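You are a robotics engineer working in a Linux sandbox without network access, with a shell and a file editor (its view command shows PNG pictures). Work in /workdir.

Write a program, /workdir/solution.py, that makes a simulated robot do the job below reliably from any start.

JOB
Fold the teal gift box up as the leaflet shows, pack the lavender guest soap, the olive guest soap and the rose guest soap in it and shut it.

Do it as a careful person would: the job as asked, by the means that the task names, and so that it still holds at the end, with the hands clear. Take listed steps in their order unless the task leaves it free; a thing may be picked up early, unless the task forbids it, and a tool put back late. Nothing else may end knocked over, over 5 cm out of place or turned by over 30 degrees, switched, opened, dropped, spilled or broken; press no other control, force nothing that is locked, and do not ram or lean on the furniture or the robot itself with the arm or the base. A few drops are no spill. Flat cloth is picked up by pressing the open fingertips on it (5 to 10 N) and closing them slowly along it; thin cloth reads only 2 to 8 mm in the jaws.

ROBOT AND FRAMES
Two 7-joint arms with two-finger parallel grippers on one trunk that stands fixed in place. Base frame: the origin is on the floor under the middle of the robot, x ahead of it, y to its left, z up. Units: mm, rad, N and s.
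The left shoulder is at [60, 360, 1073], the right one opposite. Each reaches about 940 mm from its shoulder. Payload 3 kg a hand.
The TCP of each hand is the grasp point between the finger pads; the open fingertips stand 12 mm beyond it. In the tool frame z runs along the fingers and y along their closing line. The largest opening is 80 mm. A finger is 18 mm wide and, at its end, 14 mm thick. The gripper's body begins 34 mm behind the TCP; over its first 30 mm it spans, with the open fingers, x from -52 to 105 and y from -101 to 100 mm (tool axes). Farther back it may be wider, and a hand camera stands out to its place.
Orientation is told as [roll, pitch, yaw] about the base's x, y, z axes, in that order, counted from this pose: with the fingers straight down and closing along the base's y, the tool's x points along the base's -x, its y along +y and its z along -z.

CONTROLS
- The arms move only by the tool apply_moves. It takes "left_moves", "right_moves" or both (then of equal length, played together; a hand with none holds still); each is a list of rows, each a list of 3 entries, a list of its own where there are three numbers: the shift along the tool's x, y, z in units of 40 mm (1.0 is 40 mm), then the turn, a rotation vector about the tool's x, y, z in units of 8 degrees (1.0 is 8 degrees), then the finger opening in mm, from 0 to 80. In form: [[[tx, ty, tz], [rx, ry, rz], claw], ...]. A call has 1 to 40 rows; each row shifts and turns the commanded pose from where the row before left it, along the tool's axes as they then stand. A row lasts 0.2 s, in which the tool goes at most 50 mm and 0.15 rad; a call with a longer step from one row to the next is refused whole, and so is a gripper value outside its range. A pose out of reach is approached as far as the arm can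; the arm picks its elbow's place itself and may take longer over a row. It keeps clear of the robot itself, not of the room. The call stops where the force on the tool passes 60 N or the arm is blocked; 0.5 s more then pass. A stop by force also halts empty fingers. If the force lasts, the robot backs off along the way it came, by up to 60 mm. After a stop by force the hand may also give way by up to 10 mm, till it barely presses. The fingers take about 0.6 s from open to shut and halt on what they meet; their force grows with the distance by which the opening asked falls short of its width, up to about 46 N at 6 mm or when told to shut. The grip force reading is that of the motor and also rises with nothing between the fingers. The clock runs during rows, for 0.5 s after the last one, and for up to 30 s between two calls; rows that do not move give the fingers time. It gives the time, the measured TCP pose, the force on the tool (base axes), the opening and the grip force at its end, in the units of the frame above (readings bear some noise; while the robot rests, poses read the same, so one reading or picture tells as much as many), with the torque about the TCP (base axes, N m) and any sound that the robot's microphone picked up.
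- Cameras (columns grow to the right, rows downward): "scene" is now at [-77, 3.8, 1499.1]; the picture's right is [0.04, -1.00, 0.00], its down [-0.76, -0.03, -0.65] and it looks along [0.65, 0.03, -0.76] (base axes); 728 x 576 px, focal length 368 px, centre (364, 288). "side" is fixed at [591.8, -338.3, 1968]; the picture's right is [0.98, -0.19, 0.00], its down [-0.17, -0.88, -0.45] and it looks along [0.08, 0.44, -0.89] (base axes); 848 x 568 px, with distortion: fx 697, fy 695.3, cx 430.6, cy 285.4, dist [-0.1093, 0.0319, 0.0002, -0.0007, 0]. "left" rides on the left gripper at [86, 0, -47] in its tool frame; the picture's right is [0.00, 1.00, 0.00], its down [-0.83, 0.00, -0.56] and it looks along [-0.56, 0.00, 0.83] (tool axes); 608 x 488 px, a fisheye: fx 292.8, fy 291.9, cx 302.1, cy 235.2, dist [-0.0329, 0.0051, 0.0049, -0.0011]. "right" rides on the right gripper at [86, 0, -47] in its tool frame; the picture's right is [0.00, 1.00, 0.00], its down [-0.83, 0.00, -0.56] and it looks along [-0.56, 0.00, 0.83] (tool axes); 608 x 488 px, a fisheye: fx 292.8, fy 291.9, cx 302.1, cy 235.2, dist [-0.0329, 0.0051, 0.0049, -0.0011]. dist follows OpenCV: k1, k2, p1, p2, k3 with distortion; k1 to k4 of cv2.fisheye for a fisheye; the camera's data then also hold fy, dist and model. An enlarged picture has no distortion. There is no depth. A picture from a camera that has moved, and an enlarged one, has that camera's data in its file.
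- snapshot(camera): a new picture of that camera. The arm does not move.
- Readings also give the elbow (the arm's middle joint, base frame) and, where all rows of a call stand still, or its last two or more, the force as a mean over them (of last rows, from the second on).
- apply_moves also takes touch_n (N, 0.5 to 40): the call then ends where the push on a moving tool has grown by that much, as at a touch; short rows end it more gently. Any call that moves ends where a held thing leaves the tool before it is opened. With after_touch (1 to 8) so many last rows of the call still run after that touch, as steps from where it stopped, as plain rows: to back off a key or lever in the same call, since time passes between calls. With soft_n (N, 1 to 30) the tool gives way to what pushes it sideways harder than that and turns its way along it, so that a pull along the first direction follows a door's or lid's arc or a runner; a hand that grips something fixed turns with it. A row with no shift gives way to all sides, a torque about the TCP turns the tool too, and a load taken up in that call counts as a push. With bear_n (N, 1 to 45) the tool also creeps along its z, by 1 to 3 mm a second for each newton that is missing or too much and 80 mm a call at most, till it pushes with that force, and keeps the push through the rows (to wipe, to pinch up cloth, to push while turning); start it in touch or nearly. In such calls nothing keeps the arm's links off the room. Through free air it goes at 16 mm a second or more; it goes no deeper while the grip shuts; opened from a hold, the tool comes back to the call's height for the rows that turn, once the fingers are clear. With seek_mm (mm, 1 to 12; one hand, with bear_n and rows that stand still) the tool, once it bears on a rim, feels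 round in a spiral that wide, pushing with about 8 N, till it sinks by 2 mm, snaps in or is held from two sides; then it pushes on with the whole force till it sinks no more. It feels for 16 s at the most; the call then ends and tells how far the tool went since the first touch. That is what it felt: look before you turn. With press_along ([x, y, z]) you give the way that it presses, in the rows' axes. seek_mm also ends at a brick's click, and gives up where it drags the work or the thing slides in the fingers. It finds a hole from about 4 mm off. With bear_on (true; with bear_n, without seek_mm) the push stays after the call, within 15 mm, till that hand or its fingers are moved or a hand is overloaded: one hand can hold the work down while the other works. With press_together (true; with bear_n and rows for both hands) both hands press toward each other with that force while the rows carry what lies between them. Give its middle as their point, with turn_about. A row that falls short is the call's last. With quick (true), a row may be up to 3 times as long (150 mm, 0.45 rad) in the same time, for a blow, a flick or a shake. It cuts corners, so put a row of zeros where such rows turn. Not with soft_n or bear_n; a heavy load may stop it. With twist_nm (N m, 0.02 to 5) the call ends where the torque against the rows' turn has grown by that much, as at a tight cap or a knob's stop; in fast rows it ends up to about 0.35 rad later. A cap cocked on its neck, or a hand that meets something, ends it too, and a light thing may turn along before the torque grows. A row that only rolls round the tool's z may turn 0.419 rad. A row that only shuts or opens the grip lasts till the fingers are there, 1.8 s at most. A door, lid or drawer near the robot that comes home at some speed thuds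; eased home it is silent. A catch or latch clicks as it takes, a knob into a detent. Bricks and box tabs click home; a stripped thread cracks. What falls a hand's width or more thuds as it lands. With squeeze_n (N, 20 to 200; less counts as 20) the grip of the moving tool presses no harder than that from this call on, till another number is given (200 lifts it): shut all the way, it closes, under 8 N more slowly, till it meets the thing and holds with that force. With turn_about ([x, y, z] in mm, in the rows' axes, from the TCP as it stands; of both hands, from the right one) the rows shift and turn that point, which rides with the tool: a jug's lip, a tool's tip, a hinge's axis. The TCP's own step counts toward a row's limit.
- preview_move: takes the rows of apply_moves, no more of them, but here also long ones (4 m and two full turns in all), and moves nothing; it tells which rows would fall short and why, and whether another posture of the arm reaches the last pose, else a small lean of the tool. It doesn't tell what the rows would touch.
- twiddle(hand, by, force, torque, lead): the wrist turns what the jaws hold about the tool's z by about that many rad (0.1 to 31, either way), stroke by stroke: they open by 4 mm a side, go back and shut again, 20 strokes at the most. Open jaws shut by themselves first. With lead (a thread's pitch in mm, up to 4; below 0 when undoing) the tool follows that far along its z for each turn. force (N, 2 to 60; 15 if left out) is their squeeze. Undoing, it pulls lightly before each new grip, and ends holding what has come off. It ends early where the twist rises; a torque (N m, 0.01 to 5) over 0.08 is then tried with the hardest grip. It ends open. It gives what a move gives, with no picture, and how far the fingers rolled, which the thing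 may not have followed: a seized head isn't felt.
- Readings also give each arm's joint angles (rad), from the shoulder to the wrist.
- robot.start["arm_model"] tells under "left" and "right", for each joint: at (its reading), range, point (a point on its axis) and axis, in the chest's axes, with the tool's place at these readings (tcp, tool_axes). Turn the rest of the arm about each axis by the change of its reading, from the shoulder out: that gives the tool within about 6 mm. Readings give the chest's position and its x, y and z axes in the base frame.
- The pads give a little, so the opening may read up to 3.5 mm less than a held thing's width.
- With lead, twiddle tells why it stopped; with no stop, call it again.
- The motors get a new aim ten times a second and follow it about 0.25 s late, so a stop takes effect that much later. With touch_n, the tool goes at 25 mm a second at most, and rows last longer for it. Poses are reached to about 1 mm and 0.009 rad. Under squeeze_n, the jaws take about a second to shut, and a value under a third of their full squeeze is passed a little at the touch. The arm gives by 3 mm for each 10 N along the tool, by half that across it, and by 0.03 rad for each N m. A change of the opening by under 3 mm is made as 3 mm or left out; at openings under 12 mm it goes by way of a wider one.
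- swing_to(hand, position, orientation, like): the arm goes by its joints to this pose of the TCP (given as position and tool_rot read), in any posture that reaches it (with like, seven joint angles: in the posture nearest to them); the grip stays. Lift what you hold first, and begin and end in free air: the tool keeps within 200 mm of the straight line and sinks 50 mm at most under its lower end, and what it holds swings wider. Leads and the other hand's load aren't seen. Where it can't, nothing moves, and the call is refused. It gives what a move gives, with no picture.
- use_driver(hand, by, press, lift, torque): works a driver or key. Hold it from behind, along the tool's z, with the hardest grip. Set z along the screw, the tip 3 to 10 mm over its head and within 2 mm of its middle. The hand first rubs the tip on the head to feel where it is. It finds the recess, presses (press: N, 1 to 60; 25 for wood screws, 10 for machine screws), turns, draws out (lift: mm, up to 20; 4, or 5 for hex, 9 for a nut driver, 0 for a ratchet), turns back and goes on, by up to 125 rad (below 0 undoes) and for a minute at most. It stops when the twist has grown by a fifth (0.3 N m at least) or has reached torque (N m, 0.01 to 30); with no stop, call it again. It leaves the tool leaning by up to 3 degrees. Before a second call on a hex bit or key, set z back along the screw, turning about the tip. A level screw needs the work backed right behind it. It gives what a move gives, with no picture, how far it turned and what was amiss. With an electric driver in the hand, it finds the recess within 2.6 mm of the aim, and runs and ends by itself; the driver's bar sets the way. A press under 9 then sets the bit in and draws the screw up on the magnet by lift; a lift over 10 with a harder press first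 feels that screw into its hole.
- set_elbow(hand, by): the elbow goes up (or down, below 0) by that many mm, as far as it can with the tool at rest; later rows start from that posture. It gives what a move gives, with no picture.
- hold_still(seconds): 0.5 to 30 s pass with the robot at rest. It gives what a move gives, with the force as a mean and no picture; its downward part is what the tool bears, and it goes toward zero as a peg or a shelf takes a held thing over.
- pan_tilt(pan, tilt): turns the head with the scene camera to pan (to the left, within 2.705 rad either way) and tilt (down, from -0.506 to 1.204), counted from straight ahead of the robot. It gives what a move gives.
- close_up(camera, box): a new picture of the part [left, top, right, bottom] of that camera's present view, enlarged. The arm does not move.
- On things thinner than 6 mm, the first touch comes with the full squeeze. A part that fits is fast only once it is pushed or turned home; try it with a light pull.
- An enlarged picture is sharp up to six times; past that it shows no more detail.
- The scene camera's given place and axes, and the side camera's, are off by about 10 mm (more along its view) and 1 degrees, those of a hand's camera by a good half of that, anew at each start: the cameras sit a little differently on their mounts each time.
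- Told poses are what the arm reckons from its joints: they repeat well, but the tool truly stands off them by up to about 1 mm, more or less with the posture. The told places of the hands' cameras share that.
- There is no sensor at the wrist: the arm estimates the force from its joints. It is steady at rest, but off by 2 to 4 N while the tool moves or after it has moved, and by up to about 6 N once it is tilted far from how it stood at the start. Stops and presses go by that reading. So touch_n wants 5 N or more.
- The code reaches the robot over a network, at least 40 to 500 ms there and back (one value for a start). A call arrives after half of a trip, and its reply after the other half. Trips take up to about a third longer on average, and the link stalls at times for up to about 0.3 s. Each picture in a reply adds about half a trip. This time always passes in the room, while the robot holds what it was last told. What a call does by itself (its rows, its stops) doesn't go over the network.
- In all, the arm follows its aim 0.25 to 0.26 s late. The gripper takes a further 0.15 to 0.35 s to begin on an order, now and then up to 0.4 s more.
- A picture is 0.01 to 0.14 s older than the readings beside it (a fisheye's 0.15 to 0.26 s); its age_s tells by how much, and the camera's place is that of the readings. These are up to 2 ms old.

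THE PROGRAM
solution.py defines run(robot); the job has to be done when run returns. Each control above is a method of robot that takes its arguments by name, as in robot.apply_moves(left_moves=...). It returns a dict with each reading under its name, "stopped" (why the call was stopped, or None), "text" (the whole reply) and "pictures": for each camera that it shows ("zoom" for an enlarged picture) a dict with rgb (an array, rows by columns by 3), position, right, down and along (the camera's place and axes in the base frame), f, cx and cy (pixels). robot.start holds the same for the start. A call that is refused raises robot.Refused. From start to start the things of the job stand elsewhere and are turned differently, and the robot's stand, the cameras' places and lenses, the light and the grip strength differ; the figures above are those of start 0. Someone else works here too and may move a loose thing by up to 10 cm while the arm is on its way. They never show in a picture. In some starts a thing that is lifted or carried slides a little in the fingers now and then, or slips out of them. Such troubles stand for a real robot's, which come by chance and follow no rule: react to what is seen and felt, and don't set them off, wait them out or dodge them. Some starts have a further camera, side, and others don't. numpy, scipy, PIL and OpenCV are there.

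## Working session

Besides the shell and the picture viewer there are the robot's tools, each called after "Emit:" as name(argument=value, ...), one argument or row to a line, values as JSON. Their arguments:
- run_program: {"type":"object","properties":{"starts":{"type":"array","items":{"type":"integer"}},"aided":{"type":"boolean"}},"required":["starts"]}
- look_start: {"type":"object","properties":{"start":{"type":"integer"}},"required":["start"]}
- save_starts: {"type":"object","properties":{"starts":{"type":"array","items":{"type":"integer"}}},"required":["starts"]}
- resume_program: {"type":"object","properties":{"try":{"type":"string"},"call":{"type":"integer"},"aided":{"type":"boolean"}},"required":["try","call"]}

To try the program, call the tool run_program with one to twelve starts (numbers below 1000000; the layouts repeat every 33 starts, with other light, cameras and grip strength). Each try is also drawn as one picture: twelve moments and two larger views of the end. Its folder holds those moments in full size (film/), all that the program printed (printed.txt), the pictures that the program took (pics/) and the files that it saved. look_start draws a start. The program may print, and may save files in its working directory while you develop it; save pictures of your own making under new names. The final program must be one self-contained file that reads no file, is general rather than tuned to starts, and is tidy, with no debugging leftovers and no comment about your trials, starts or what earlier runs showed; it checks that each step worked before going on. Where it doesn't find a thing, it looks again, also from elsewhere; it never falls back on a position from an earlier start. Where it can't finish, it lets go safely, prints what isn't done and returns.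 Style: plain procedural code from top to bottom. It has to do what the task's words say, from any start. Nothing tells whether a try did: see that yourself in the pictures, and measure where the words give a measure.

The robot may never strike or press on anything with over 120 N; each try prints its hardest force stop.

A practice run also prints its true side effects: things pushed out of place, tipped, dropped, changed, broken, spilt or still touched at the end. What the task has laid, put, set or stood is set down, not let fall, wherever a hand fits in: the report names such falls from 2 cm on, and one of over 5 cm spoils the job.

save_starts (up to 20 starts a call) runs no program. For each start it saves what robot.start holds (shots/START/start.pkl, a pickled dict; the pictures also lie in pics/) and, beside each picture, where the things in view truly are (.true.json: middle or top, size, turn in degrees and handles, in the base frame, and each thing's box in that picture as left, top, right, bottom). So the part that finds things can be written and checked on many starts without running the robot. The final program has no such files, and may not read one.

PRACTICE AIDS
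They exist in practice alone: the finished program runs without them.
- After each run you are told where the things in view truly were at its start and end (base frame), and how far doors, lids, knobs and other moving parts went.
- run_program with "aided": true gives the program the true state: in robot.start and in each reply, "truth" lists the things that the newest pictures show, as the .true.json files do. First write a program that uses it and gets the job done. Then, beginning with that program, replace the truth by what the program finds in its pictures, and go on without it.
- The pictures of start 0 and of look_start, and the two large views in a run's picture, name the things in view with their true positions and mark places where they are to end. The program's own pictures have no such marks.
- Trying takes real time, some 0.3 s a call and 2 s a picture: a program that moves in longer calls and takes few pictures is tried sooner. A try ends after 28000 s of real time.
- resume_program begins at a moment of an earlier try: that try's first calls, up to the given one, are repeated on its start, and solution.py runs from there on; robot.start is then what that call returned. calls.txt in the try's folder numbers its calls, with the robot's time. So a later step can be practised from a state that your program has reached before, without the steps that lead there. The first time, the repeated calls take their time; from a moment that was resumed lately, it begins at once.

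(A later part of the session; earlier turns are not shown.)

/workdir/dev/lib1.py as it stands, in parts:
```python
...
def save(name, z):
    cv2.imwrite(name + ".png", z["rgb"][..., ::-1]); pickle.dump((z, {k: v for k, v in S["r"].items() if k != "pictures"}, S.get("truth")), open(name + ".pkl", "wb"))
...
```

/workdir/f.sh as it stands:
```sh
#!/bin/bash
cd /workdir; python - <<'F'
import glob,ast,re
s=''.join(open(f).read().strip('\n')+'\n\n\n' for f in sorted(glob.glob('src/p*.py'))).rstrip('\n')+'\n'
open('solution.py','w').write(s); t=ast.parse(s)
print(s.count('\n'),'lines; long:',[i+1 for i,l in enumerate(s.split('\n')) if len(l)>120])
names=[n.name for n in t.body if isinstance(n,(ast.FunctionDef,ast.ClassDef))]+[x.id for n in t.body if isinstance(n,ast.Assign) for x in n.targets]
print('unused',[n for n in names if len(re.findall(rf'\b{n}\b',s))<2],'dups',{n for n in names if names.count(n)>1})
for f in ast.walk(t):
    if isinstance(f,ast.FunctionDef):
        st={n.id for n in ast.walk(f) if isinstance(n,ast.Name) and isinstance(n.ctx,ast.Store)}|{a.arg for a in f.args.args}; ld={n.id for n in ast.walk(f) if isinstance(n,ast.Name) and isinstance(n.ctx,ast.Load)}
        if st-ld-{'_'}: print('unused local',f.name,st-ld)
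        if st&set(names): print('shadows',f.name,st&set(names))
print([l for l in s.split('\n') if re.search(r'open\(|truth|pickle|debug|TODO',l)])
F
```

```bash
cd /workdir; grep -n "pack_soap\|PRINT\|## soap" runs/112_start1009/log.txt | grep -v "close_up\|park\|swing" | cut -c1-190 | head -70; ls runs/110_start1007/pics | grep png | tr '\n' ' '
```

```text
4:## soap lavender scene [593. 164. 759.] 36 err [ 1.6  0.  -0.3] -0.7
6:## soap rose scene [749.  47. 766.] 36 err [ 2.5  1.1 -0.3] 1.7
8:## soap olive scene [622.  54. 766.] 36 err [-6.7  0.4  9.7] 2.0
9:456 t1082 pack_soap/take_soap/travel L [-71.6 162.5 257.9] F [-1 -1  0] g79.6 LS=89 LFE=90 RBE=88 WT=92 IW=87
11:458 t1088 pack_soap/take_soap/travel L [  44.  -120.3  107.8] F [-1 -1  2] g79.6 soap=(703,-11,750,-38,0)
12:459 t1088 pack_soap/take_soap/snapshot
13:## soap olive left [630.  53. 755.] 36 err [ 1.1 -0.7 -1.1] 0.0
14:460 t1090 pack_soap/take_soap/travel L [  59.6 -121.7   77.1] F [0 0 0] g68.6
15:461 t1092 pack_soap/take_soap L [  59.7 -120.6   53. ] F [-1  0  0] g68.6
16:462 t1094 pack_soap/take_soap L [  61.  -115.5   14.8] F [ 0 -1  1] g68.6 touch box=(550,154,747,10,0) lave=(590,167,759,-81,0)
17:463 t1095 pack_soap/take_soap L [  60.3 -115.7   16.8] F [-1 -2 -1] g68.6
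18:## PRINT pack_soap: the fingers did not get down beside the olive soap
38:## soap lavender scene [592. 167. 759.] 36 err [ 1.9 -0.  -0.3] -0.4
40:## soap rose scene [750.  47. 766.] 36 err [ 2.   0.9 -0.3] 1.6
42:## soap olive scene [622.  54. 766.] 36 err [-6.7  0.4  9.7] 2.1
43:484 t1146 pack_soap/take_soap/travel L [-66.4 166.9 258.1] F [-2  1  2] g79.6
45:486 t1153 pack_soap/take_soap/travel L [  55.4 -111.   107.7] F [ 1 -2  0] g79.6
46:487 t1153 pack_soap/take_soap/snapshot
47:## soap olive left [631.  53. 755.] 36 err [ 2.2 -1.2 -0.7] -0.3
48:488 t1155 pack_soap/take_soap/travel L [  66.2 -116.9   78. ] F [ 0 -1  0] g55.6
49:489 t1156 pack_soap/take_soap L [  65.1 -116.7   52.8] F [-1 -2  0] g55.6
50:490 t1159 pack_soap/take_soap L [  63.1 -113.9    8.1] F [-1 -1  2] g55.6
51:491 t1161 pack_soap/take_soap/grip L [  63.1 -113.8    7.9] F [-1 -1  2] g35.3
52:492 t1163 pack_soap/lay_soap L [  63.6 -115.4   38.3] F [ 1 -1 -1] g35.3 oliv=(630,52,786,-46,0)
53:493 t1164 pack_soap/lay_soap/travel/rise L [  63.8 -116.    72.8] F [ 1  0 -1] g35.3 oliv=(630,52,820,-46,0)
54:494 t1166 pack_soap/lay_soap/travel L [-11.7   6.9  72.1] F [ 0 -1 -1] g35.3 oliv=(536,161,820,-46,4)
55:495 t1168 pack_soap/lay_soap/travel L [-11.5   6.8  71.3] F [ 0 -2  0] g35.3 oliv=(535,159,819,9,4)
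56:496 t1172 pack_soap/lay_soap L [-10.9   7.   12.9] F [ 1 -3  1] g35.3 oliv=(535,159,761,9,4)
58:498 t1174 pack_soap/lay_soap/grip L [-10.8   7.   12.2] F [ 1 -3  1] g41.2 oliv=(536,159,759,10,0)
59:499 t1176 pack_soap/lay_soap L [-11.3   6.8  32.3] F [ 1 -1 -2] g41.2
60:500 t1177 pack_soap/lay_soap/grip L [-11.1   6.8  32.4] F [ 1 -1 -2] g21.2
61:501 t1178 pack_soap/lay_soap/rise L [-11.8   7.2  85.6] F [ 0 -1 -2] g21.2
68:## soap olive scene [539. 159. 759.] 36 err [ 2.5  0.4 -0.3] -0.6
69:## done 17 pack_soap 506 t1188
71:## soap lavender scene [592. 167. 759.] 36 err [ 1.6 -0.2 -0.3] -0.1
73:## soap olive scene [538. 159. 759.] 36 err [ 2.3  0.4 -0.3] -0.5
75:## soap rose scene [750.  47. 766.] 36 err [ 2.   0.9 -0.3] 1.6
76:510 t1195 pack_soap/take_soap/travel L [-19.4 153.  258.1] F [-1  0  2] g79.9
78:512 t1202 pack_soap/take_soap/travel L [ 170.9 -146.5  108.7] F [-1  0  1] g79.9
79:513 t1202 pack_soap/take_soap/snapshot
80:## soap rose left [748.  46. 766.] 36 err [ 0.2 -0.3 -0.2] 0.1
81:514 t1204 pack_soap/take_soap/travel L [ 168.4 -147.1   88.3] F [0 0 1] g79.9
82:515 t1205 pack_soap/take_soap L [ 168.1 -147.7   63.3] F [ 0 -1 -1] g79.9
83:516 t1208 pack_soap/take_soap L [ 167.9 -148.    18. ] F [0 0 2] g79.9
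84:517 t1210 pack_soap/take_soap/grip L [ 167.9 -148.    18.1] F [0 0 1] g59.2
85:518 t1211 pack_soap/lay_soap L [ 168.4 -148.    48.2] F [ 2 -2 -3] g59.2 rose=(748,46,796,-41,0)
86:519 t1212 pack_soap/lay_soap/travel/rise L [ 168.2 -147.7   70.4] F [-1 -1 -3] g59.2 rose=(748,46,818,-41,0)
87:520 t1215 pack_soap/lay_soap/travel L [-72.2  -1.7  69.5] F [ 0 -1  1] g59.2 rose=(487,152,816,-41,4)
88:521 t1220 pack_soap/lay_soap/travel L [-49.    7.2  69.1] F [ 1  0 -1] g59.2 rose=(487,152,816,99,3)
89:522 t1224 pack_soap/lay_soap L [-48.6   7.2  16.5] F [ 2 -1 -1] g59.2 touch BW=37 box=(549,156,747,10,0) oliv=(536,161,759,9,0) rose=(488,152,763,99,4)
91:524 t1226 pack_soap/lay_soap/grip L [-48.9   7.9  16.7] F [ 2 -1  0] g65.2 BW=35 box=(547,158,747,9,0) lave=(587,169,759,-82,0) oliv=(535,163,759,9,0) rose=(486,155,759,98,0)
92:525 t1227 pack_soap/lay_soap L [-49.5   7.4  36. ] F [ 1 -1 -2] g65.2
93:526 t1229 pack_soap/lay_soap/grip L [-49.4   7.5  36.1] F [ 1 -1 -2] g45.2
94:527 t1230 pack_soap/lay_soap/rise L [-48.4   7.7  84.8] F [ 1 -2 -2] g45.2
101:## soap rose scene [483. 153. 766.] 21 err [-2.5 -1.8  7.2] 0.1
102:## done 18 pack_soap 532 t1240
104:## soap olive scene [550. 165. 759.] 36 err [14.6  1.9 -0.3] 0.0
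106:## soap rose scene [483. 153. 766.] 21 err [-2.6 -1.9  7.2] 0.4
108:## soap lavender scene [589. 169. 759.] 36 err [ 1.7  0.3 -0.3] 0.1
110:## soap lavender scene [589. 169. 759.] 36 err [ 1.7  0.4 -0.3] -0.1
112:## soap rose scene [483. 153. 766.] 21 err [-2.7 -1.9  7.2] 0.3
114:## soap olive scene [550. 165. 759.] 36 err [14.7  1.9 -0.3] -0.0
116:## soap lavender scene [589. 169. 759.] 36 err [ 1.6  0.4 -0.3] -0.4
118:## soap olive scene [550. 165. 759.] 36 err [14.6  1.9 -0.3] -0.0
120:## soap rose scene [483. 153. 766.] 21 err [-2.6 -1.9  7.2] 0.3
162:## PRINT The box is folded, packed and shut.
000_left.png 000_right.png 000_scene.png 000_side.png 008_scene.png 009_zoom.png 021_left.png 023_left.png 026_left.png 030_zoom.png 031_zoom.png 032_zoom.png 033_zoom.png 034_zoom.png 035_zoom.png 036_zoom.png 037_zoom.png 038_zoom.png 039_zoom.png 040_zoom.png 042_zoom.png 043_zoom.png 058_zoom.png 073_zoom.png 087_zoom.png 101_zoom.png 114_zoom.png 129_zoom.png 142_zoom.png 155_zoom.png 167_zoom.png 180_zoom.png 192_zoom.png 205_zoom.png 209_left.png 212_zoom.png 217_right.png 242_zoom.png 271_zoom.png 306_zoom.png 340_zoom.png 389_zoom.png 403_zoom.png 422_zoom.png 444_zoom.png 456_zoom.png 483_zoom.png 509_zoom.png 535_zoom.png 554_zoom.png 555_zoom.png 556_zoom.png 557_zoom.png 561_right.png 571_zoom.png 579_zoom.png 580_zoom.png 581_zoom.png 582_zoom.png 583_zoom.png 587_right.png 598_zoom.png 606_zoom.png 607_zoom.png 608_zoom.png 609_zoom.png 610_zoom.png 614_right.png 624_zoom.png 633_zoom.png 634_zoom.png 635_zoom.png 636_zoom.png 637_zoom.png 638_zoom.png 639_zoom.png 640_zoom.png 641_zoom.png 642_zoom.png 643_zoom.png 673_zoom.png 683_zoom.png 
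```

View /workdir/runs/112_start1009/film.png

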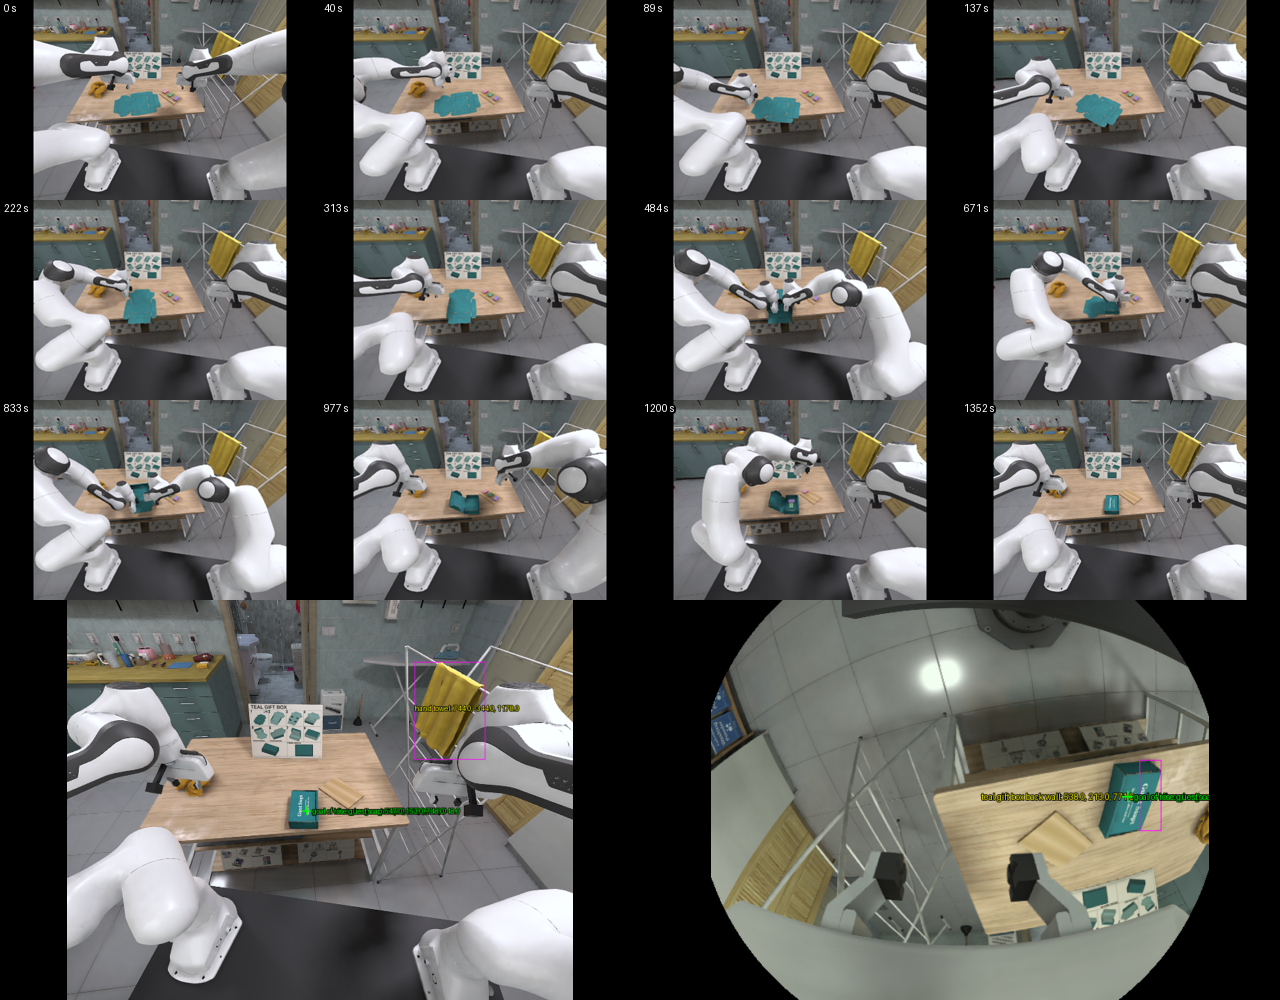

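```bash
cd /workdir && python - <<'F'
from PIL import Image
d='runs/110_start1007/pics/'
fs=['389_zoom','403_zoom','422_zoom','444_zoom','456_zoom','535_zoom','554_zoom']
o=Image.new('RGB',(4*480,2*400))
for k,f in enumerate(fs):
    i=Image.open(d+f+'.png').convert('RGB'); i.thumbnail((480,400)); o.paste(i,((k%4)*480,(k//4)*400))
o.save('/tmp/a.png')
F
grep -n close_up runs/110_start1007/calls.txt | sed -n 28,40p
```

```text
203:203 405.6 s close_up
229:229 469.1 s close_up
261:261 540.9 s close_up
293:293 614.5 s close_up
339:339 712.1 s close_up
353:353 735.5 s close_up
371:371 776.2 s close_up
391:391 830.4 s close_up
403:403 859.4 s close_up
428:428 918.8 s close_up
453:453 980.2 s close_up
478:478 1035.2 s close_up
496:496 1078.9 s close_up
```

View /tmp/a.png

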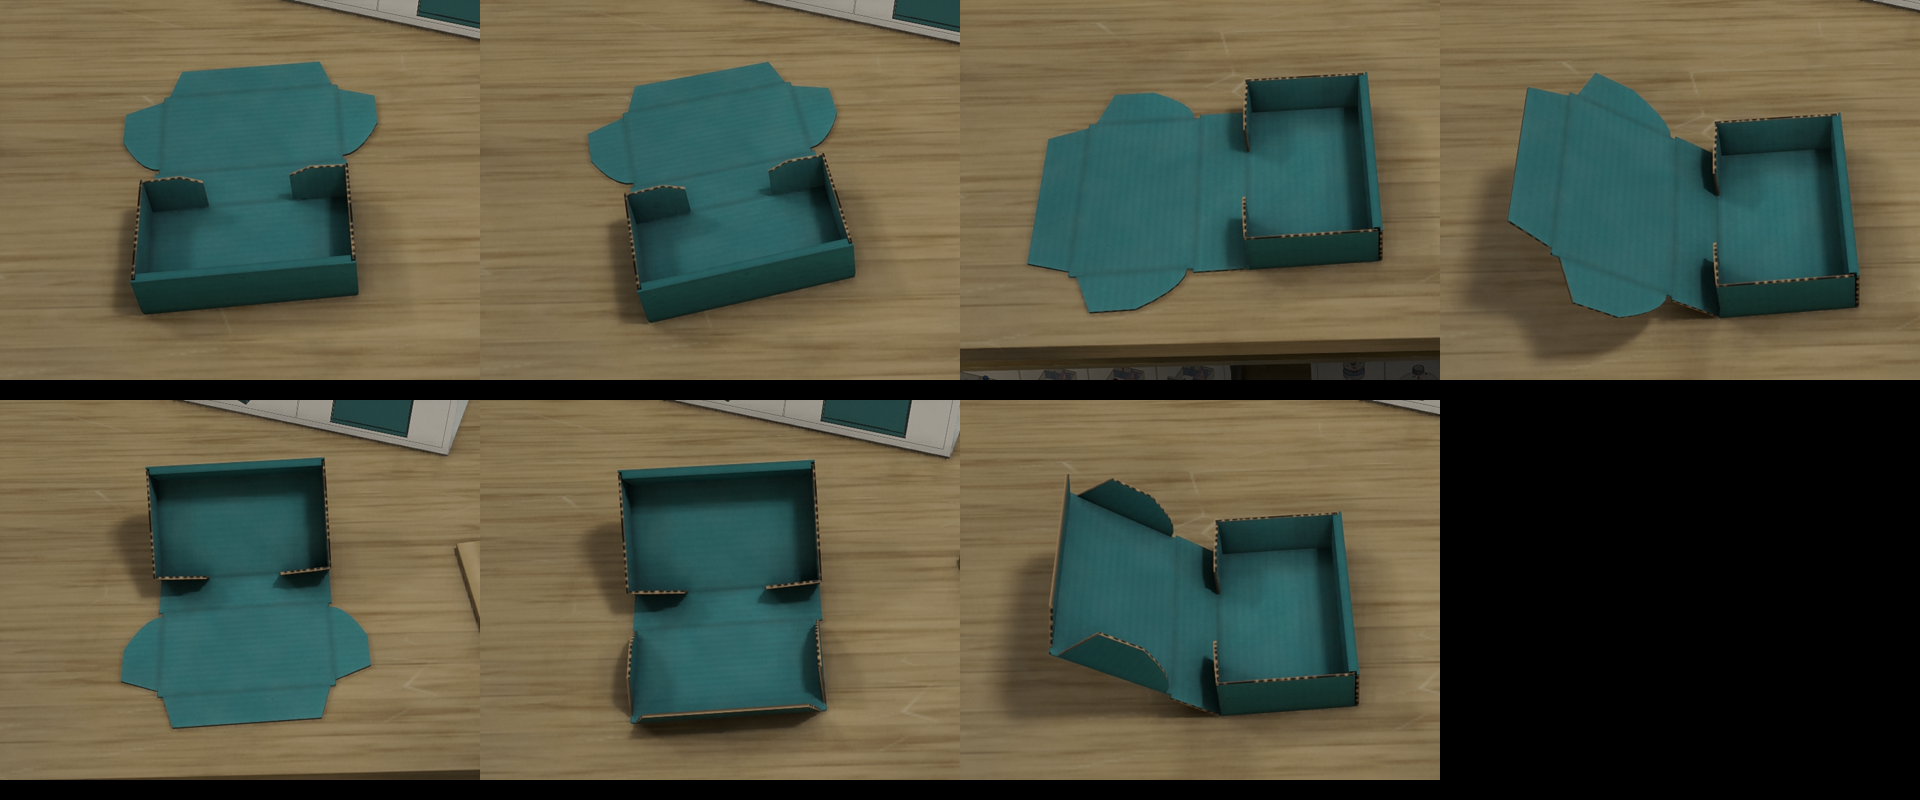

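```bash
cd /workdir && ./f.sh && cp solution.py final_113.py && rm -rf src_bak_113 && cp -r src src_bak_113; ls runs | grep -E "start(1011|105[6-9]|10[6-9][0-9])$"
```

```text
1635 lines; long: []
unused ['run'] dups set()
[]
```

Emit:
run_program(
  starts=[1056,1057,1058,1059,1060,1061,1062,1063,1064,1065,1011],
)

```text
start 1056: the program ran to its end; ended at 1146 s after 552 calls; force stops 0; side effects: none; picture: runs/113_start1056/film.png
truly, at the start (base frame, mm): teal gift box middle [627.0, 319.0, 744.0], turned -25.0 degrees; lavender guest soap middle [842.0, -42.0, 763.0], turned 80.0 degrees; teal gift box inside top [627.0, 320.0, 746.0], turned -25.0 degrees; olive guest soap middle [772.0, -26.0, 763.0], turned 77.0 degrees; rose guest soap middle [702.0, -10.0, 763.0], turned 74.0 degrees; teal gift box left front ear middle [480.0, 291.0, 744.0], turned to -0.0 degrees (shut 90.0, open 0.0); teal gift box left side middle [518.0, 370.0, 744.0], turned to 0.0 degrees (shut 90.0, open 0.0); teal gift box front wall middle [590.0, 241.0, 744.0], turned to -0.0 degrees (shut 90.0, open 0.0); teal gift box wall top middle [578.0, 216.0, 744.0], turned to -0.0 degrees (shut 90.0, open 0.0); teal gift box inner wall middle [567.0, 192.0, 744.0], turned to -0.0 degrees (shut 90.0, open 0.0); teal gift box left back ear middle [555.0, 447.0, 744.0], turned to 0.0 degrees (shut 90.0, open 0.0); teal gift box back wall middle [664.0, 396.0, 744.0], turned to -0.0 degrees (shut 90.0, open 0.0); teal gift box right front ear middle [698.0, 188.0, 744.0], turned to -0.0 degrees (shut 90.0, open 0.0); hand towel middle [774.0, -368.0, 1175.0], its own corners [[656.0, -394.0, 1047.0], [892.0, -356.0, 1049.0], [885.0, -334.0, 1057.0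], [657.0, -382.0, 1059.0]], 6% lying open; teal gift box right side middle [736.0, 267.0, 744.0], turned to 0.0 degrees (shut 90.0, open 0.0); teal gift box left lid wing middle [600.0, 518.0, 744.0], turned to 0.0 degrees (shut 90.0, open 0.0)
truly, at the end (base frame, mm): teal gift box middle [585.0, 142.0, 744.0], turned 10.0 degrees; lavender guest soap middle [622.0, 156.0, 756.0], turned -81.0 degrees; teal gift box inside top [585.0, 144.0, 746.0], turned 10.0 degrees; olive guest soap middle [581.0, 148.0, 756.0], turned 99.0 degrees; rose guest soap middle [549.0, 141.0, 764.0], turned 98.0 degrees; teal gift box left back ear middle [506.0, 188.0, 768.0], turned to 89.4 degrees (shut 90.0, open 0.0); hand towel middle [774.0, -368.0, 1175.0], its own corners [[656.0, -394.0, 1047.0], [892.0, -356.0, 1049.0], [885.0, -334.0, 1057.0], [657.0, -382.0, 1059.0]], 6% lying open
truly, parts that move: teal gift box left front ear turns from 90 (shut) to 0 (open) degrees: -0 at the start, -0 to 127.3 on the way, 89.6 at the end; teal gift box left side turns from 90 (shut) to 0 (open) degrees: 0 at the start, 0 to 134 on the way, 89.8 at the end; teal gift box front wall turns from 90 (shut) to 0 (open) degrees: -0 at the start, -0 to 90.6 on the way, 89.4 at the end; teal gift box wall top turns from 90 (shut) to 0 (open) degrees: -0 at the start, -0.7 to 97.8 on the way, 92.5 at the end; teal gift box inner wall turns from 90 (shut) to 0 (open) degrees: -0 at the start, -1.2 to 107.8 on the way, 86.6 at the end; teal gift box left back ear turns from 90 (shut) to 0 (open) degrees: 0 at the start, 0 to 148.3 on the way, 89.4 at the end; teal gift box back wall turns from 90 (shut) to 0 (open) degrees: -0 at the start, -0.6 to 90.5 on the way, 87.6 at the end;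 teal gift box right front ear turns from 90 (shut) to 0 (open) degrees: -0 at the start, -0 to 133.3 on the way, 89.6 at the end
pack_soap: the right hand did not get where it was sent (stopped in row 5 (right hand): the held thing left the tool; the commanded pose is now the measured one)
The box is folded, packed and shut.

start 1057: the program ran to its end; ended at 1140 s after 533 calls; force stops 0; side effects: none; picture: runs/113_start1057/film.png
truly, at the start (base frame, mm): teal gift box middle [531.0, 290.0, 748.0], turned -78.0 degrees; lavender guest soap middle [476.0, -48.0, 767.0], turned -125.0 degrees; teal gift box inside top [532.0, 291.0, 749.0], turned -78.0 degrees; olive guest soap middle [533.0, -92.0, 767.0], turned -128.0 degrees; rose guest soap middle [589.0, -136.0, 767.0], turned -131.0 degrees; soap drying board middle [533.0, -92.0, 751.0], turned -128.0 degrees; teal gift box front wall middle [447.0, 272.0, 748.0], turned to -0.0 degrees (shut 90.0, open 0.0); teal gift box wall top middle [420.0, 266.0, 748.0], turned to -0.0 degrees (shut 90.0, open 0.0); teal gift box inner wall middle [394.0, 260.0, 748.0], turned to -0.0 degrees (shut 90.0, open 0.0); teal gift box left front ear middle [419.0, 389.0, 748.0], turned to -0.0 degrees (shut 90.0, open 0.0); teal gift box left side middle [505.0, 408.0, 748.0], turned to 0.0 degrees (shut 90.0, open 0.0); hand towel middle [634.0, -366.0, 1179.0], its own corners [[516.0, -393.0, 1051.0], [751.0, -354.0, 1053.0], [745.0, -332.0, 1061.0], [517.0, -382.0, 1062.0]], 6% lying open; teal gift box right front ear middle [471.0, 154.0, 748.0], turned to -0.0 degrees (shut 90.0, open 0.0); teal gift box back wall middle [614.0, 309.0, 748.0], turned to -0.0 degrees (shut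 90.0, open 0.0); teal gift box right side middle [556.0, 172.0, 748.0], turned to 0.0 degrees (shut 90.0, open 0.0); teal gift box left back ear middle [588.0, 426.0, 748.0], turned to 0.0 degrees (shut 90.0, open 0.0)
truly, at the end (base frame, mm): teal gift box middle [470.0, 204.0, 748.0], turned 9.0 degrees; lavender guest soap middle [509.0, 218.0, 760.0], turned 99.0 degrees; teal gift box inside top [470.0, 205.0, 749.0], turned 9.0 degrees; olive guest soap middle [467.0, 212.0, 760.0], turned 99.0 degrees; rose guest soap middle [427.0, 206.0, 760.0], turned 99.0 degrees; hand towel middle [634.0, -366.0, 1179.0], its own corners [[516.0, -393.0, 1051.0], [751.0, -354.0, 1053.0], [745.0, -332.0, 1061.0], [517.0, -382.0, 1062.0]], 6% lying open; teal gift box left back ear middle [392.0, 250.0, 772.0], turned to 89.6 degrees (shut 90.0, open 0.0); teal gift box back wall middle [460.0, 264.0, 772.0], turned to 89.6 degrees (shut 90.0, open 0.0); teal gift box right back ear middle [529.0, 272.0, 772.0], turned to 89.6 degrees (shut 90.0, open 0.0); teal gift box lid middle [469.0, 209.0, 793.0], turned to 93.8 degrees (shut 90.0, open 0.0); teal gift box left lid wing middle [380.0, 192.0, 775.0], turned to 93.6 degrees (shut 90.0, open 0.0); teal gift box left side middle [375.0, 188.0, 772.0], turned to 89.6 degrees (shut 90.0, open 0.0); teal gift box right lid wing middle [559.0, 222.0, 775.0], turned to 94.3 degrees (shut 90.0, open 0.0); teal gift box right side middle [565.0, 219.0, 772.0], turned to 89.6 degrees (shut 90.0, open 0.0); teal gift box wall top middle [480.0, 146.0, 796.0], turned to 92.0 degrees (shut 90.0, open 0.0); soap drying board middle [533.0, -92.0, 751.0], turned -128.0 degrees
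truly, parts that move: teal gift box front wall turns from 90 (shut) to 0 (open) degrees: -0 at the start, -0 to 95 on the way, 89.4 at the end; teal gift box wall top turns from 90 (shut) to 0 (open) degrees: -0 at the start, -0 to 97.6 on the way, 92 at the end; teal gift box inner wall turns from 90 (shut) to 0 (open) degrees: -0 at the start, -0 to 108.2 on the way, 87.1 at the end; teal gift box left front ear turns from 90 (shut) to 0 (open) degrees: -0 at the start, -0 to 129.1 on the way, 89.6 at the end; teal gift box left side turns from 90 (shut) to 0 (open) degrees: 0 at the start, 0 to 132.7 on the way, 89.6 at the end; teal gift box right front ear turns from 90 (shut) to 0 (open) degrees: -0 at the start, -0 to 132.9 on the way, 89.6 at the end; teal gift box back wall turns from 90 (shut) to 0 (open) degrees: -0 at the start, -1.8 to 90.5 on the way, 89.6 at the end; teal gift box right side turns from 90 (shut) to 0 (open) degrees: 0 at the start, 0 to 132.7 on the way, 89.6 at the end
The box is folded, packed and shut.

start 1058: the program ran to its end; ended at 1291 s after 589 calls; force stops 0; side effects: none; picture: runs/113_start1058/film.png
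truly, at the start (base frame, mm): teal gift box middle [520.0, 352.0, 737.0], turned 23.0 degrees; lavender guest soap middle [825.0, 20.0, 756.0], turned 83.0 degrees; teal gift box inside top [519.0, 354.0, 738.0], turned 23.0 degrees; olive guest soap middle [755.0, 32.0, 756.0], turned 80.0 degrees; rose guest soap middle [684.0, 44.0, 756.0], turned 77.0 degrees; hand towel middle [694.0, -288.0, 1168.0], its own corners [[577.0, -320.0, 1040.0], [810.0, -271.0, 1042.0], [803.0, -249.0, 1050.0], [577.0, -309.0, 1051.0]], 6% lying open; teal gift box back wall middle [486.0, 431.0, 737.0], turned to -0.0 degrees (shut 90.0, open 0.0); teal gift box lid middle [454.0, 505.0, 737.0], turned to -0.0 degrees (shut 90.0, open 0.0); teal gift box left back ear middle [375.0, 383.0, 737.0], turned to 0.0 degrees (shut 90.0, open 0.0); teal gift box left lid wing middle [352.0, 464.0, 737.0], turned to 0.0 degrees (shut 90.0, open 0.0); teal gift box left side middle [409.0, 305.0, 737.0], turned to 0.0 degrees (shut 90.0, open 0.0); teal gift box right back ear middle [597.0, 478.0, 737.0], turned to 0.0 degrees (shut 90.0, open 0.0); teal gift box right lid wing middle [554.0, 550.0, 737.0], turned to 0.0 degrees (shut 90.0, open 0.0); teal gift box lid flap middle [424.0, 575.0, 737.0], turned to 0.0 degrees (shut 90.0, open 0.0); teal gift box right side middle [631.0, 399.0, 737.0], turned to 0.0 degrees (shut 90.0, open 0.0); teal gift box front wall middle [553.0, 273.0, 737.0], turned to -0.0 degrees (shut 90.0, open 0.0)
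truly, at the end (base frame, mm): teal gift box middle [514.0, 185.0, 737.0], turned 9.0 degrees; lavender guest soap middle [552.0, 199.0, 749.0], turned -81.0 degrees; teal gift box inside top [513.0, 187.0, 738.0], turned 9.0 degrees; olive guest soap middle [509.0, 193.0, 749.0], turned 98.0 degrees; rose guest soap middle [469.0, 187.0, 749.0], turned 98.0 degrees; hand towel middle [694.0, -288.0, 1168.0], its own corners [[577.0, -320.0, 1040.0], [810.0, -271.0, 1042.0], [803.0, -249.0, 1050.0], [577.0, -309.0, 1051.0]], 6% lying open; teal gift box left back ear middle [436.0, 232.0, 761.0], turned to 89.4 degrees (shut 90.0, open 0.0); teal gift box back wall middle [504.0, 247.0, 761.0], turned to 87.6 degrees (shut 90.0, open 0.0); teal gift box left lid wing middle [423.0, 177.0, 764.0], turned to 92.8 degrees (shut 90.0, open 0.0); teal gift box lid middle [512.0, 192.0, 782.0], turned to 95.5 degrees (shut 90.0, open 0.0); teal gift box left side middle [418.0, 171.0, 761.0], turned to 89.8 degrees (shut 90.0, open 0.0); teal gift box right back ear middle [574.0, 253.0, 761.0], turned to 89.4 degrees (shut 90.0, open 0.0)
truly, parts that move: teal gift box back wall turns from 90 (shut) to 0 (open) degrees: -0 at the start, -0.6 to 90.6 on the way, 87.6 at the end; teal gift box lid turns from 90 (shut) to 0 (open) degrees: -0 at the start, -0.3 to 95.5 on the way, 95.5 at the end; teal gift box left back ear turns from 90 (shut) to 0 (open) degrees: 0 at the start, 0 to 147.9 on the way, 89.4 at the end; teal gift box left lid wing turns from 90 (shut) to 0 (open) degrees: 0 at the start, -0.1 to 159.7 on the way, 92.8 at the end; teal gift box left side turns from 90 (shut) to 0 (open) degrees: 0 at the start, 0 to 132.6 on the way, 89.8 at the end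; teal gift box right back ear turns from 90 (shut) to 0 (open) degrees: 0 at the start, -0.2 to 150.9 on the way, 89.4 at the end; teal gift box right lid wing turns from 90 (shut) to 0 (open) degrees: 0 at the start, 0 to 160 on the way, 93.1 at the end; teal gift box lid flap turns from 90 (shut) to 0 (open) degrees: 0 at the start, 0 to 115.3 on the way, 84.1 at the end
The box is folded, packed and shut.

start 1059: the program ran to its end; ended at 1035 s after 501 calls; force stops 0; side effects: none; picture: runs/113_start1059/film.png
truly, at the start (base frame, mm): teal gift box middle [502.0, -53.0, 750.0], turned -85.0 degrees; lavender guest soap middle [590.0, -342.0, 769.0], turned 93.0 degrees; teal gift box inside top [504.0, -53.0, 751.0], turned -85.0 degrees; olive guest soap middle [518.0, -342.0, 769.0], turned 90.0 degrees; rose guest soap middle [446.0, -341.0, 769.0], turned 87.0 degrees; hand towel middle [385.0, -671.0, 1181.0], its own corners [[267.0, -643.0, 1053.0], [496.0, -711.0, 1055.0], [500.0, -688.0, 1063.0], [273.0, -633.0, 1064.0]], 6% lying open; teal gift box back wall middle [588.0, -46.0, 750.0], turned to -0.0 degrees (shut 90.0, open 0.0); teal gift box left back ear middle [577.0, 74.0, 750.0], turned to 0.0 degrees (shut 90.0, open 0.0); teal gift box left lid wing middle [662.0, 70.0, 750.0], turned to 0.0 degrees (shut 90.0, open 0.0); teal gift box lid middle [668.0, -39.0, 750.0], turned to -0.0 degrees (shut 90.0, open 0.0); teal gift box left side middle [492.0, 68.0, 750.0], turned to 0.0 degrees (shut 90.0, open 0.0); soap drying board middle [518.0, -342.0, 753.0], turned 90.0 degrees; teal gift box lid flap middle [744.0, -33.0, 750.0], turned to 0.0 degrees (shut 90.0, open 0.0); teal gift box right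 back ear middle [597.0, -166.0, 750.0], turned to 0.0 degrees (shut 90.0, open 0.0); teal gift box front wall middle [417.0, -60.0, 750.0], turned to -0.0 degrees (shut 90.0, open 0.0); teal gift box right lid wing middle [680.0, -148.0, 750.0], turned to 0.0 degrees (shut 90.0, open 0.0)
truly, at the end (base frame, mm): teal gift box middle [539.0, -47.0, 750.0], turned -5.0 degrees; lavender guest soap middle [579.0, -44.0, 762.0], turned 83.0 degrees; teal gift box inside top [539.0, -45.0, 751.0], turned -5.0 degrees; olive guest soap middle [536.0, -37.0, 762.0], turned 83.0 degrees; rose guest soap middle [495.0, -34.0, 762.0], turned 83.0 degrees; hand towel middle [385.0, -671.0, 1181.0], its own corners [[267.0, -643.0, 1053.0], [496.0, -711.0, 1055.0], [500.0, -688.0, 1063.0], [273.0, -633.0, 1064.0]], 6% lying open; teal gift box left front ear middle [466.0, -99.0, 774.0], turned to 89.6 degrees (shut 90.0, open 0.0); soap drying board middle [518.0, -342.0, 753.0], turned 90.0 degrees; teal gift box wall top middle [533.0, -105.0, 798.0], turned to 91.1 degrees (shut 90.0, open 0.0); teal gift box front wall middle [533.0, -108.0, 774.0], turned to 89.4 degrees (shut 90.0, open 0.0); teal gift box inner wall middle [533.0, -101.0, 774.0], turned to 88.0 degrees (shut 90.0, open 0.0); teal gift box left side middle [442.0, -38.0, 774.0], turned to 89.7 degrees (shut 90.0, open 0.0); teal gift box left lid wing middle [448.0, -33.0, 777.0], turned to 92.7 degrees (shut 90.0, open 0.0); teal gift box lid flap middle [534.0, -97.0, 772.0], turned to 84.3 degrees (shut 90.0, open 0.0); teal gift box lid middle [539.0, -40.0, 795.0], turned to 95.4 degrees (shut 90.0, open 0.0)
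truly, parts that move: teal gift box back wall turns from 90 (shut) to 0 (open) degrees: -0 at the start, -0.6 to 90.5 on the way, 87.7 at the end; teal gift box left back ear turns from 90 (shut) to 0 (open) degrees: 0 at the start, 0 to 149.2 on the way, 89.4 at the end; teal gift box left lid wing turns from 90 (shut) to 0 (open) degrees: 0 at the start, 0 to 161 on the way, 92.7 at the end; teal gift box lid turns from 90 (shut) to 0 (open) degrees: -0 at the start, -0.6 to 95.4 on the way, 95.4 at the end; teal gift box left side turns from 90 (shut) to 0 (open) degrees: 0 at the start, 0 to 133.9 on the way, 89.7 at the end; teal gift box lid flap turns from 90 (shut) to 0 (open) degrees: 0 at the start, 0 to 114.3 on the way, 84.3 at the end; teal gift box right back ear turns from 90 (shut) to 0 (open) degrees: 0 at the start, 0 to 152 on the way, 89.4 at the end; teal gift box front wall turns from 90 (shut) to 0 (open) degrees: -0 at the start, -0 to 90.7 on the way, 89.4 at the end
The box is folded, packed and shut.

start 1060: the program ran to its end; ended at 1215 s after 540 calls; force stops 0; side effects: none; picture: runs/113_start1060/film.png
truly, at the start (base frame, mm): teal gift box middle [683.0, 279.0, 736.0], turned -175.0 degrees; lavender guest soap middle [886.0, -60.0, 755.0], turned 107.0 degrees; teal gift box inside top [683.0, 277.0, 738.0], turned -175.0 degrees; olive guest soap middle [816.0, -77.0, 755.0], turned 104.0 degrees; rose guest soap middle [746.0, -95.0, 755.0], turned 101.0 degrees; teal gift box right side middle [563.0, 268.0, 736.0], turned to 0.0 degrees (shut 90.0, open 0.0); teal gift box front wall middle [675.0, 364.0, 736.0], turned to -0.0 degrees (shut 90.0, open 0.0); teal gift box right front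 ear middle [555.0, 355.0, 736.0], turned to -0.0 degrees (shut 90.0, open 0.0); teal gift box wall top middle [673.0, 391.0, 736.0], turned to -0.0 degrees (shut 90.0, open 0.0); teal gift box inner wall middle [670.0, 418.0, 736.0], turned to -0.0 degrees (shut 90.0, open 0.0); teal gift box back wall middle [691.0, 193.0, 736.0], turned to -0.0 degrees (shut 90.0, open 0.0); teal gift box right back ear middle [571.0, 183.0, 736.0], turned to 0.0 degrees (shut 90.0, open 0.0); teal gift box left side middle [803.0, 290.0, 736.0], turned to 0.0 degrees (shut 90.0, open 0.0); teal gift box left front ear middle [795.0, 377.0, 736.0], turned to -0.0 degrees (shut 90.0, open 0.0); teal gift box lid middle [698.0, 113.0, 736.0], turned to -0.0 degrees (shut 90.0, open 0.0); teal gift box right lid wing middle [589.0, 100.0, 736.0], turned to 0.0 degrees (shut 90.0, open 0.0)
truly, at the end (base frame, mm): teal gift box middle [617.0, 84.0, 736.0], turned 9.0 degrees; lavender guest soap middle [653.0, 98.0, 748.0], turned -79.0 degrees; teal gift box inside top [617.0, 85.0, 738.0], turned 9.0 degrees; olive guest soap middle [609.0, 90.0, 748.0], turned -81.0 degrees; rose guest soap middle [569.0, 82.0, 748.0], turned 99.0 degrees; hand towel middle [776.0, -370.0, 1168.0], its own corners [[658.0, -398.0, 1040.0], [893.0, -356.0, 1041.0], [886.0, -334.0, 1050.0], [659.0, -386.0, 1051.0]], 6% lying open
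truly, parts that move: teal gift box right side turns from 90 (shut) to 0 (open) degrees: 0 at the start, 0 to 135.2 on the way, 89.8 at the end; teal gift box front wall turns from 90 (shut) to 0 (open) degrees: -0 at the start, -0 to 90.6 on the way, 89.4 at the end; teal gift box right front ear turns from 90 (shut) to 0 (open) degrees: -0 at the start, -1.8 to 132.2 on the way, 89.6 at the end; teal gift box wall top turns from 90 (shut) to 0 (open) degrees: -0 at the start, -0.5 to 97.3 on the way, 91.6 at the end; teal gift box inner wall turns from 90 (shut) to 0 (open) degrees: -0 at the start, -0.9 to 108.6 on the way, 87.6 at the end; teal gift box back wall turns from 90 (shut) to 0 (open) degrees: -0 at the start, -0.6 to 90.5 on the way, 87.6 at the end; teal gift box right back ear turns from 90 (shut) to 0 (open) degrees: 0 at the start, -1.8 to 151.3 on the way, 89.4 at the end; teal gift box left side turns from 90 (shut) to 0 (open) degrees: 0 at the start, 0 to 134.6 on the way, 89.8 at the end
The box is folded, packed and shut.

start 1061: the program ran to its end; ended at 1384 s after 568 calls; force stops 0; side effects: none; picture: runs/113_start1061/film.png
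truly, at the start (base frame, mm): teal gift box middle [680.0, -29.0, 742.0], turned 20.0 degrees; lavender guest soap middle [507.0, -253.0, 761.0], turned -102.0 degrees; teal gift box inside top [680.0, -28.0, 743.0], turned 20.0 degrees; olive guest soap middle [576.0, -271.0, 761.0], turned -105.0 degrees; rose guest soap middle [646.0, -290.0, 761.0], turned -108.0 degrees; hand towel middle [551.0, -581.0, 1173.0], its own corners [[432.0, -563.0, 1045.0], [665.0, -613.0, 1047.0], [667.0, -590.0, 1055.0], [437.0, -553.0, 1056.0]], 6% lying open; teal gift box lid middle [624.0, 127.0, 742.0], turned to -0.0 degrees (shut 90.0, open 0.0); teal gift box left lid wing middle [520.0, 92.0, 742.0], turned to 0.0 degrees (shut 90.0, open 0.0); teal gift box lid flap middle [598.0, 198.0, 742.0], turned to 0.0 degrees (shut 90.0, open 0.0); teal gift box back wall middle [651.0, 51.0, 742.0], turned to -0.0 degrees (shut 90.0, open 0.0); teal gift box left back ear middle [538.0, 10.0, 742.0], turned to 0.0 degrees (shut 90.0, open 0.0); soap drying board middle [576.0, -271.0, 745.0], turned -105.0 degrees; teal gift box right lid wing middle [726.0, 167.0, 742.0], turned to 0.0 degrees (shut 90.0, open 0.0); teal gift box right back ear middle [765.0, 92.0, 742.0], turned to 0.0 degrees (shut 90.0, open 0.0); teal gift box left side middle [567.0, -70.0, 742.0], turned to 0.0 degrees (shut 90.0, open 0.0); teal gift box right side middle [794.0, 12.0, 742.0], turned to 0.0 degrees (shut 90.0, open 0.0)
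truly, at the end (base frame, mm): teal gift box middle [628.0, 5.0, 742.0], turned -6.0 degrees; lavender guest soap middle [670.0, 8.0, 754.0], turned -96.0 degrees; teal gift box inside top [628.0, 6.0, 743.0], turned -6.0 degrees; olive guest soap middle [627.0, 13.0, 754.0], turned -96.0 degrees; rose guest soap middle [585.0, 17.0, 754.0], turned -96.0 degrees; hand towel middle [551.0, -581.0, 1173.0], its own corners [[432.0, -563.0, 1045.0], [665.0, -613.0, 1047.0], [667.0, -590.0, 1055.0], [437.0, -553.0, 1056.0]], 6% lying open; soap drying board middle [576.0, -271.0, 745.0], turned -105.0 degrees
truly, parts that move: teal gift box lid turns from 90 (shut) to 0 (open) degrees: -0 at the start, -0.7 to 95.6 on the way, 95.6 at the end; teal gift box left lid wing turns from 90 (shut) to 0 (open) degrees: 0 at the start, -0.4 to 162.7 on the way, 94 at the end; teal gift box lid flap turns from 90 (shut) to 0 (open) degrees: 0 at the start, 0 to 115.4 on the way, 84 at the end; teal gift box back wall turns from 90 (shut) to 0 (open) degrees: -0 at the start, -0.7 to 90.5 on the way, 87.6 at the end; teal gift box left back ear turns from 90 (shut) to 0 (open) degrees: 0 at the start, 0 to 149.7 on the way, 89.5 at the end; teal gift box right lid wing turns from 90 (shut) to 0 (open) degrees: 0 at the start, 0 to 160 on the way, 92.4 at the end; teal gift box right back ear turns from 90 (shut) to 0 (open) degrees: 0 at the start, 0 to 149.8 on the way, 89.5 at the end; teal gift box left side turns from 90 (shut) to 0 (open) degrees: 0 at the start, 0 to 133.2 on the way, 89.8 at the end
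The box is folded, packed and shut.

start 1062: the program ran to its end; ended at 1483 s after 613 calls; force stops 0; side effects: none; picture: runs/113_start1062/film.png
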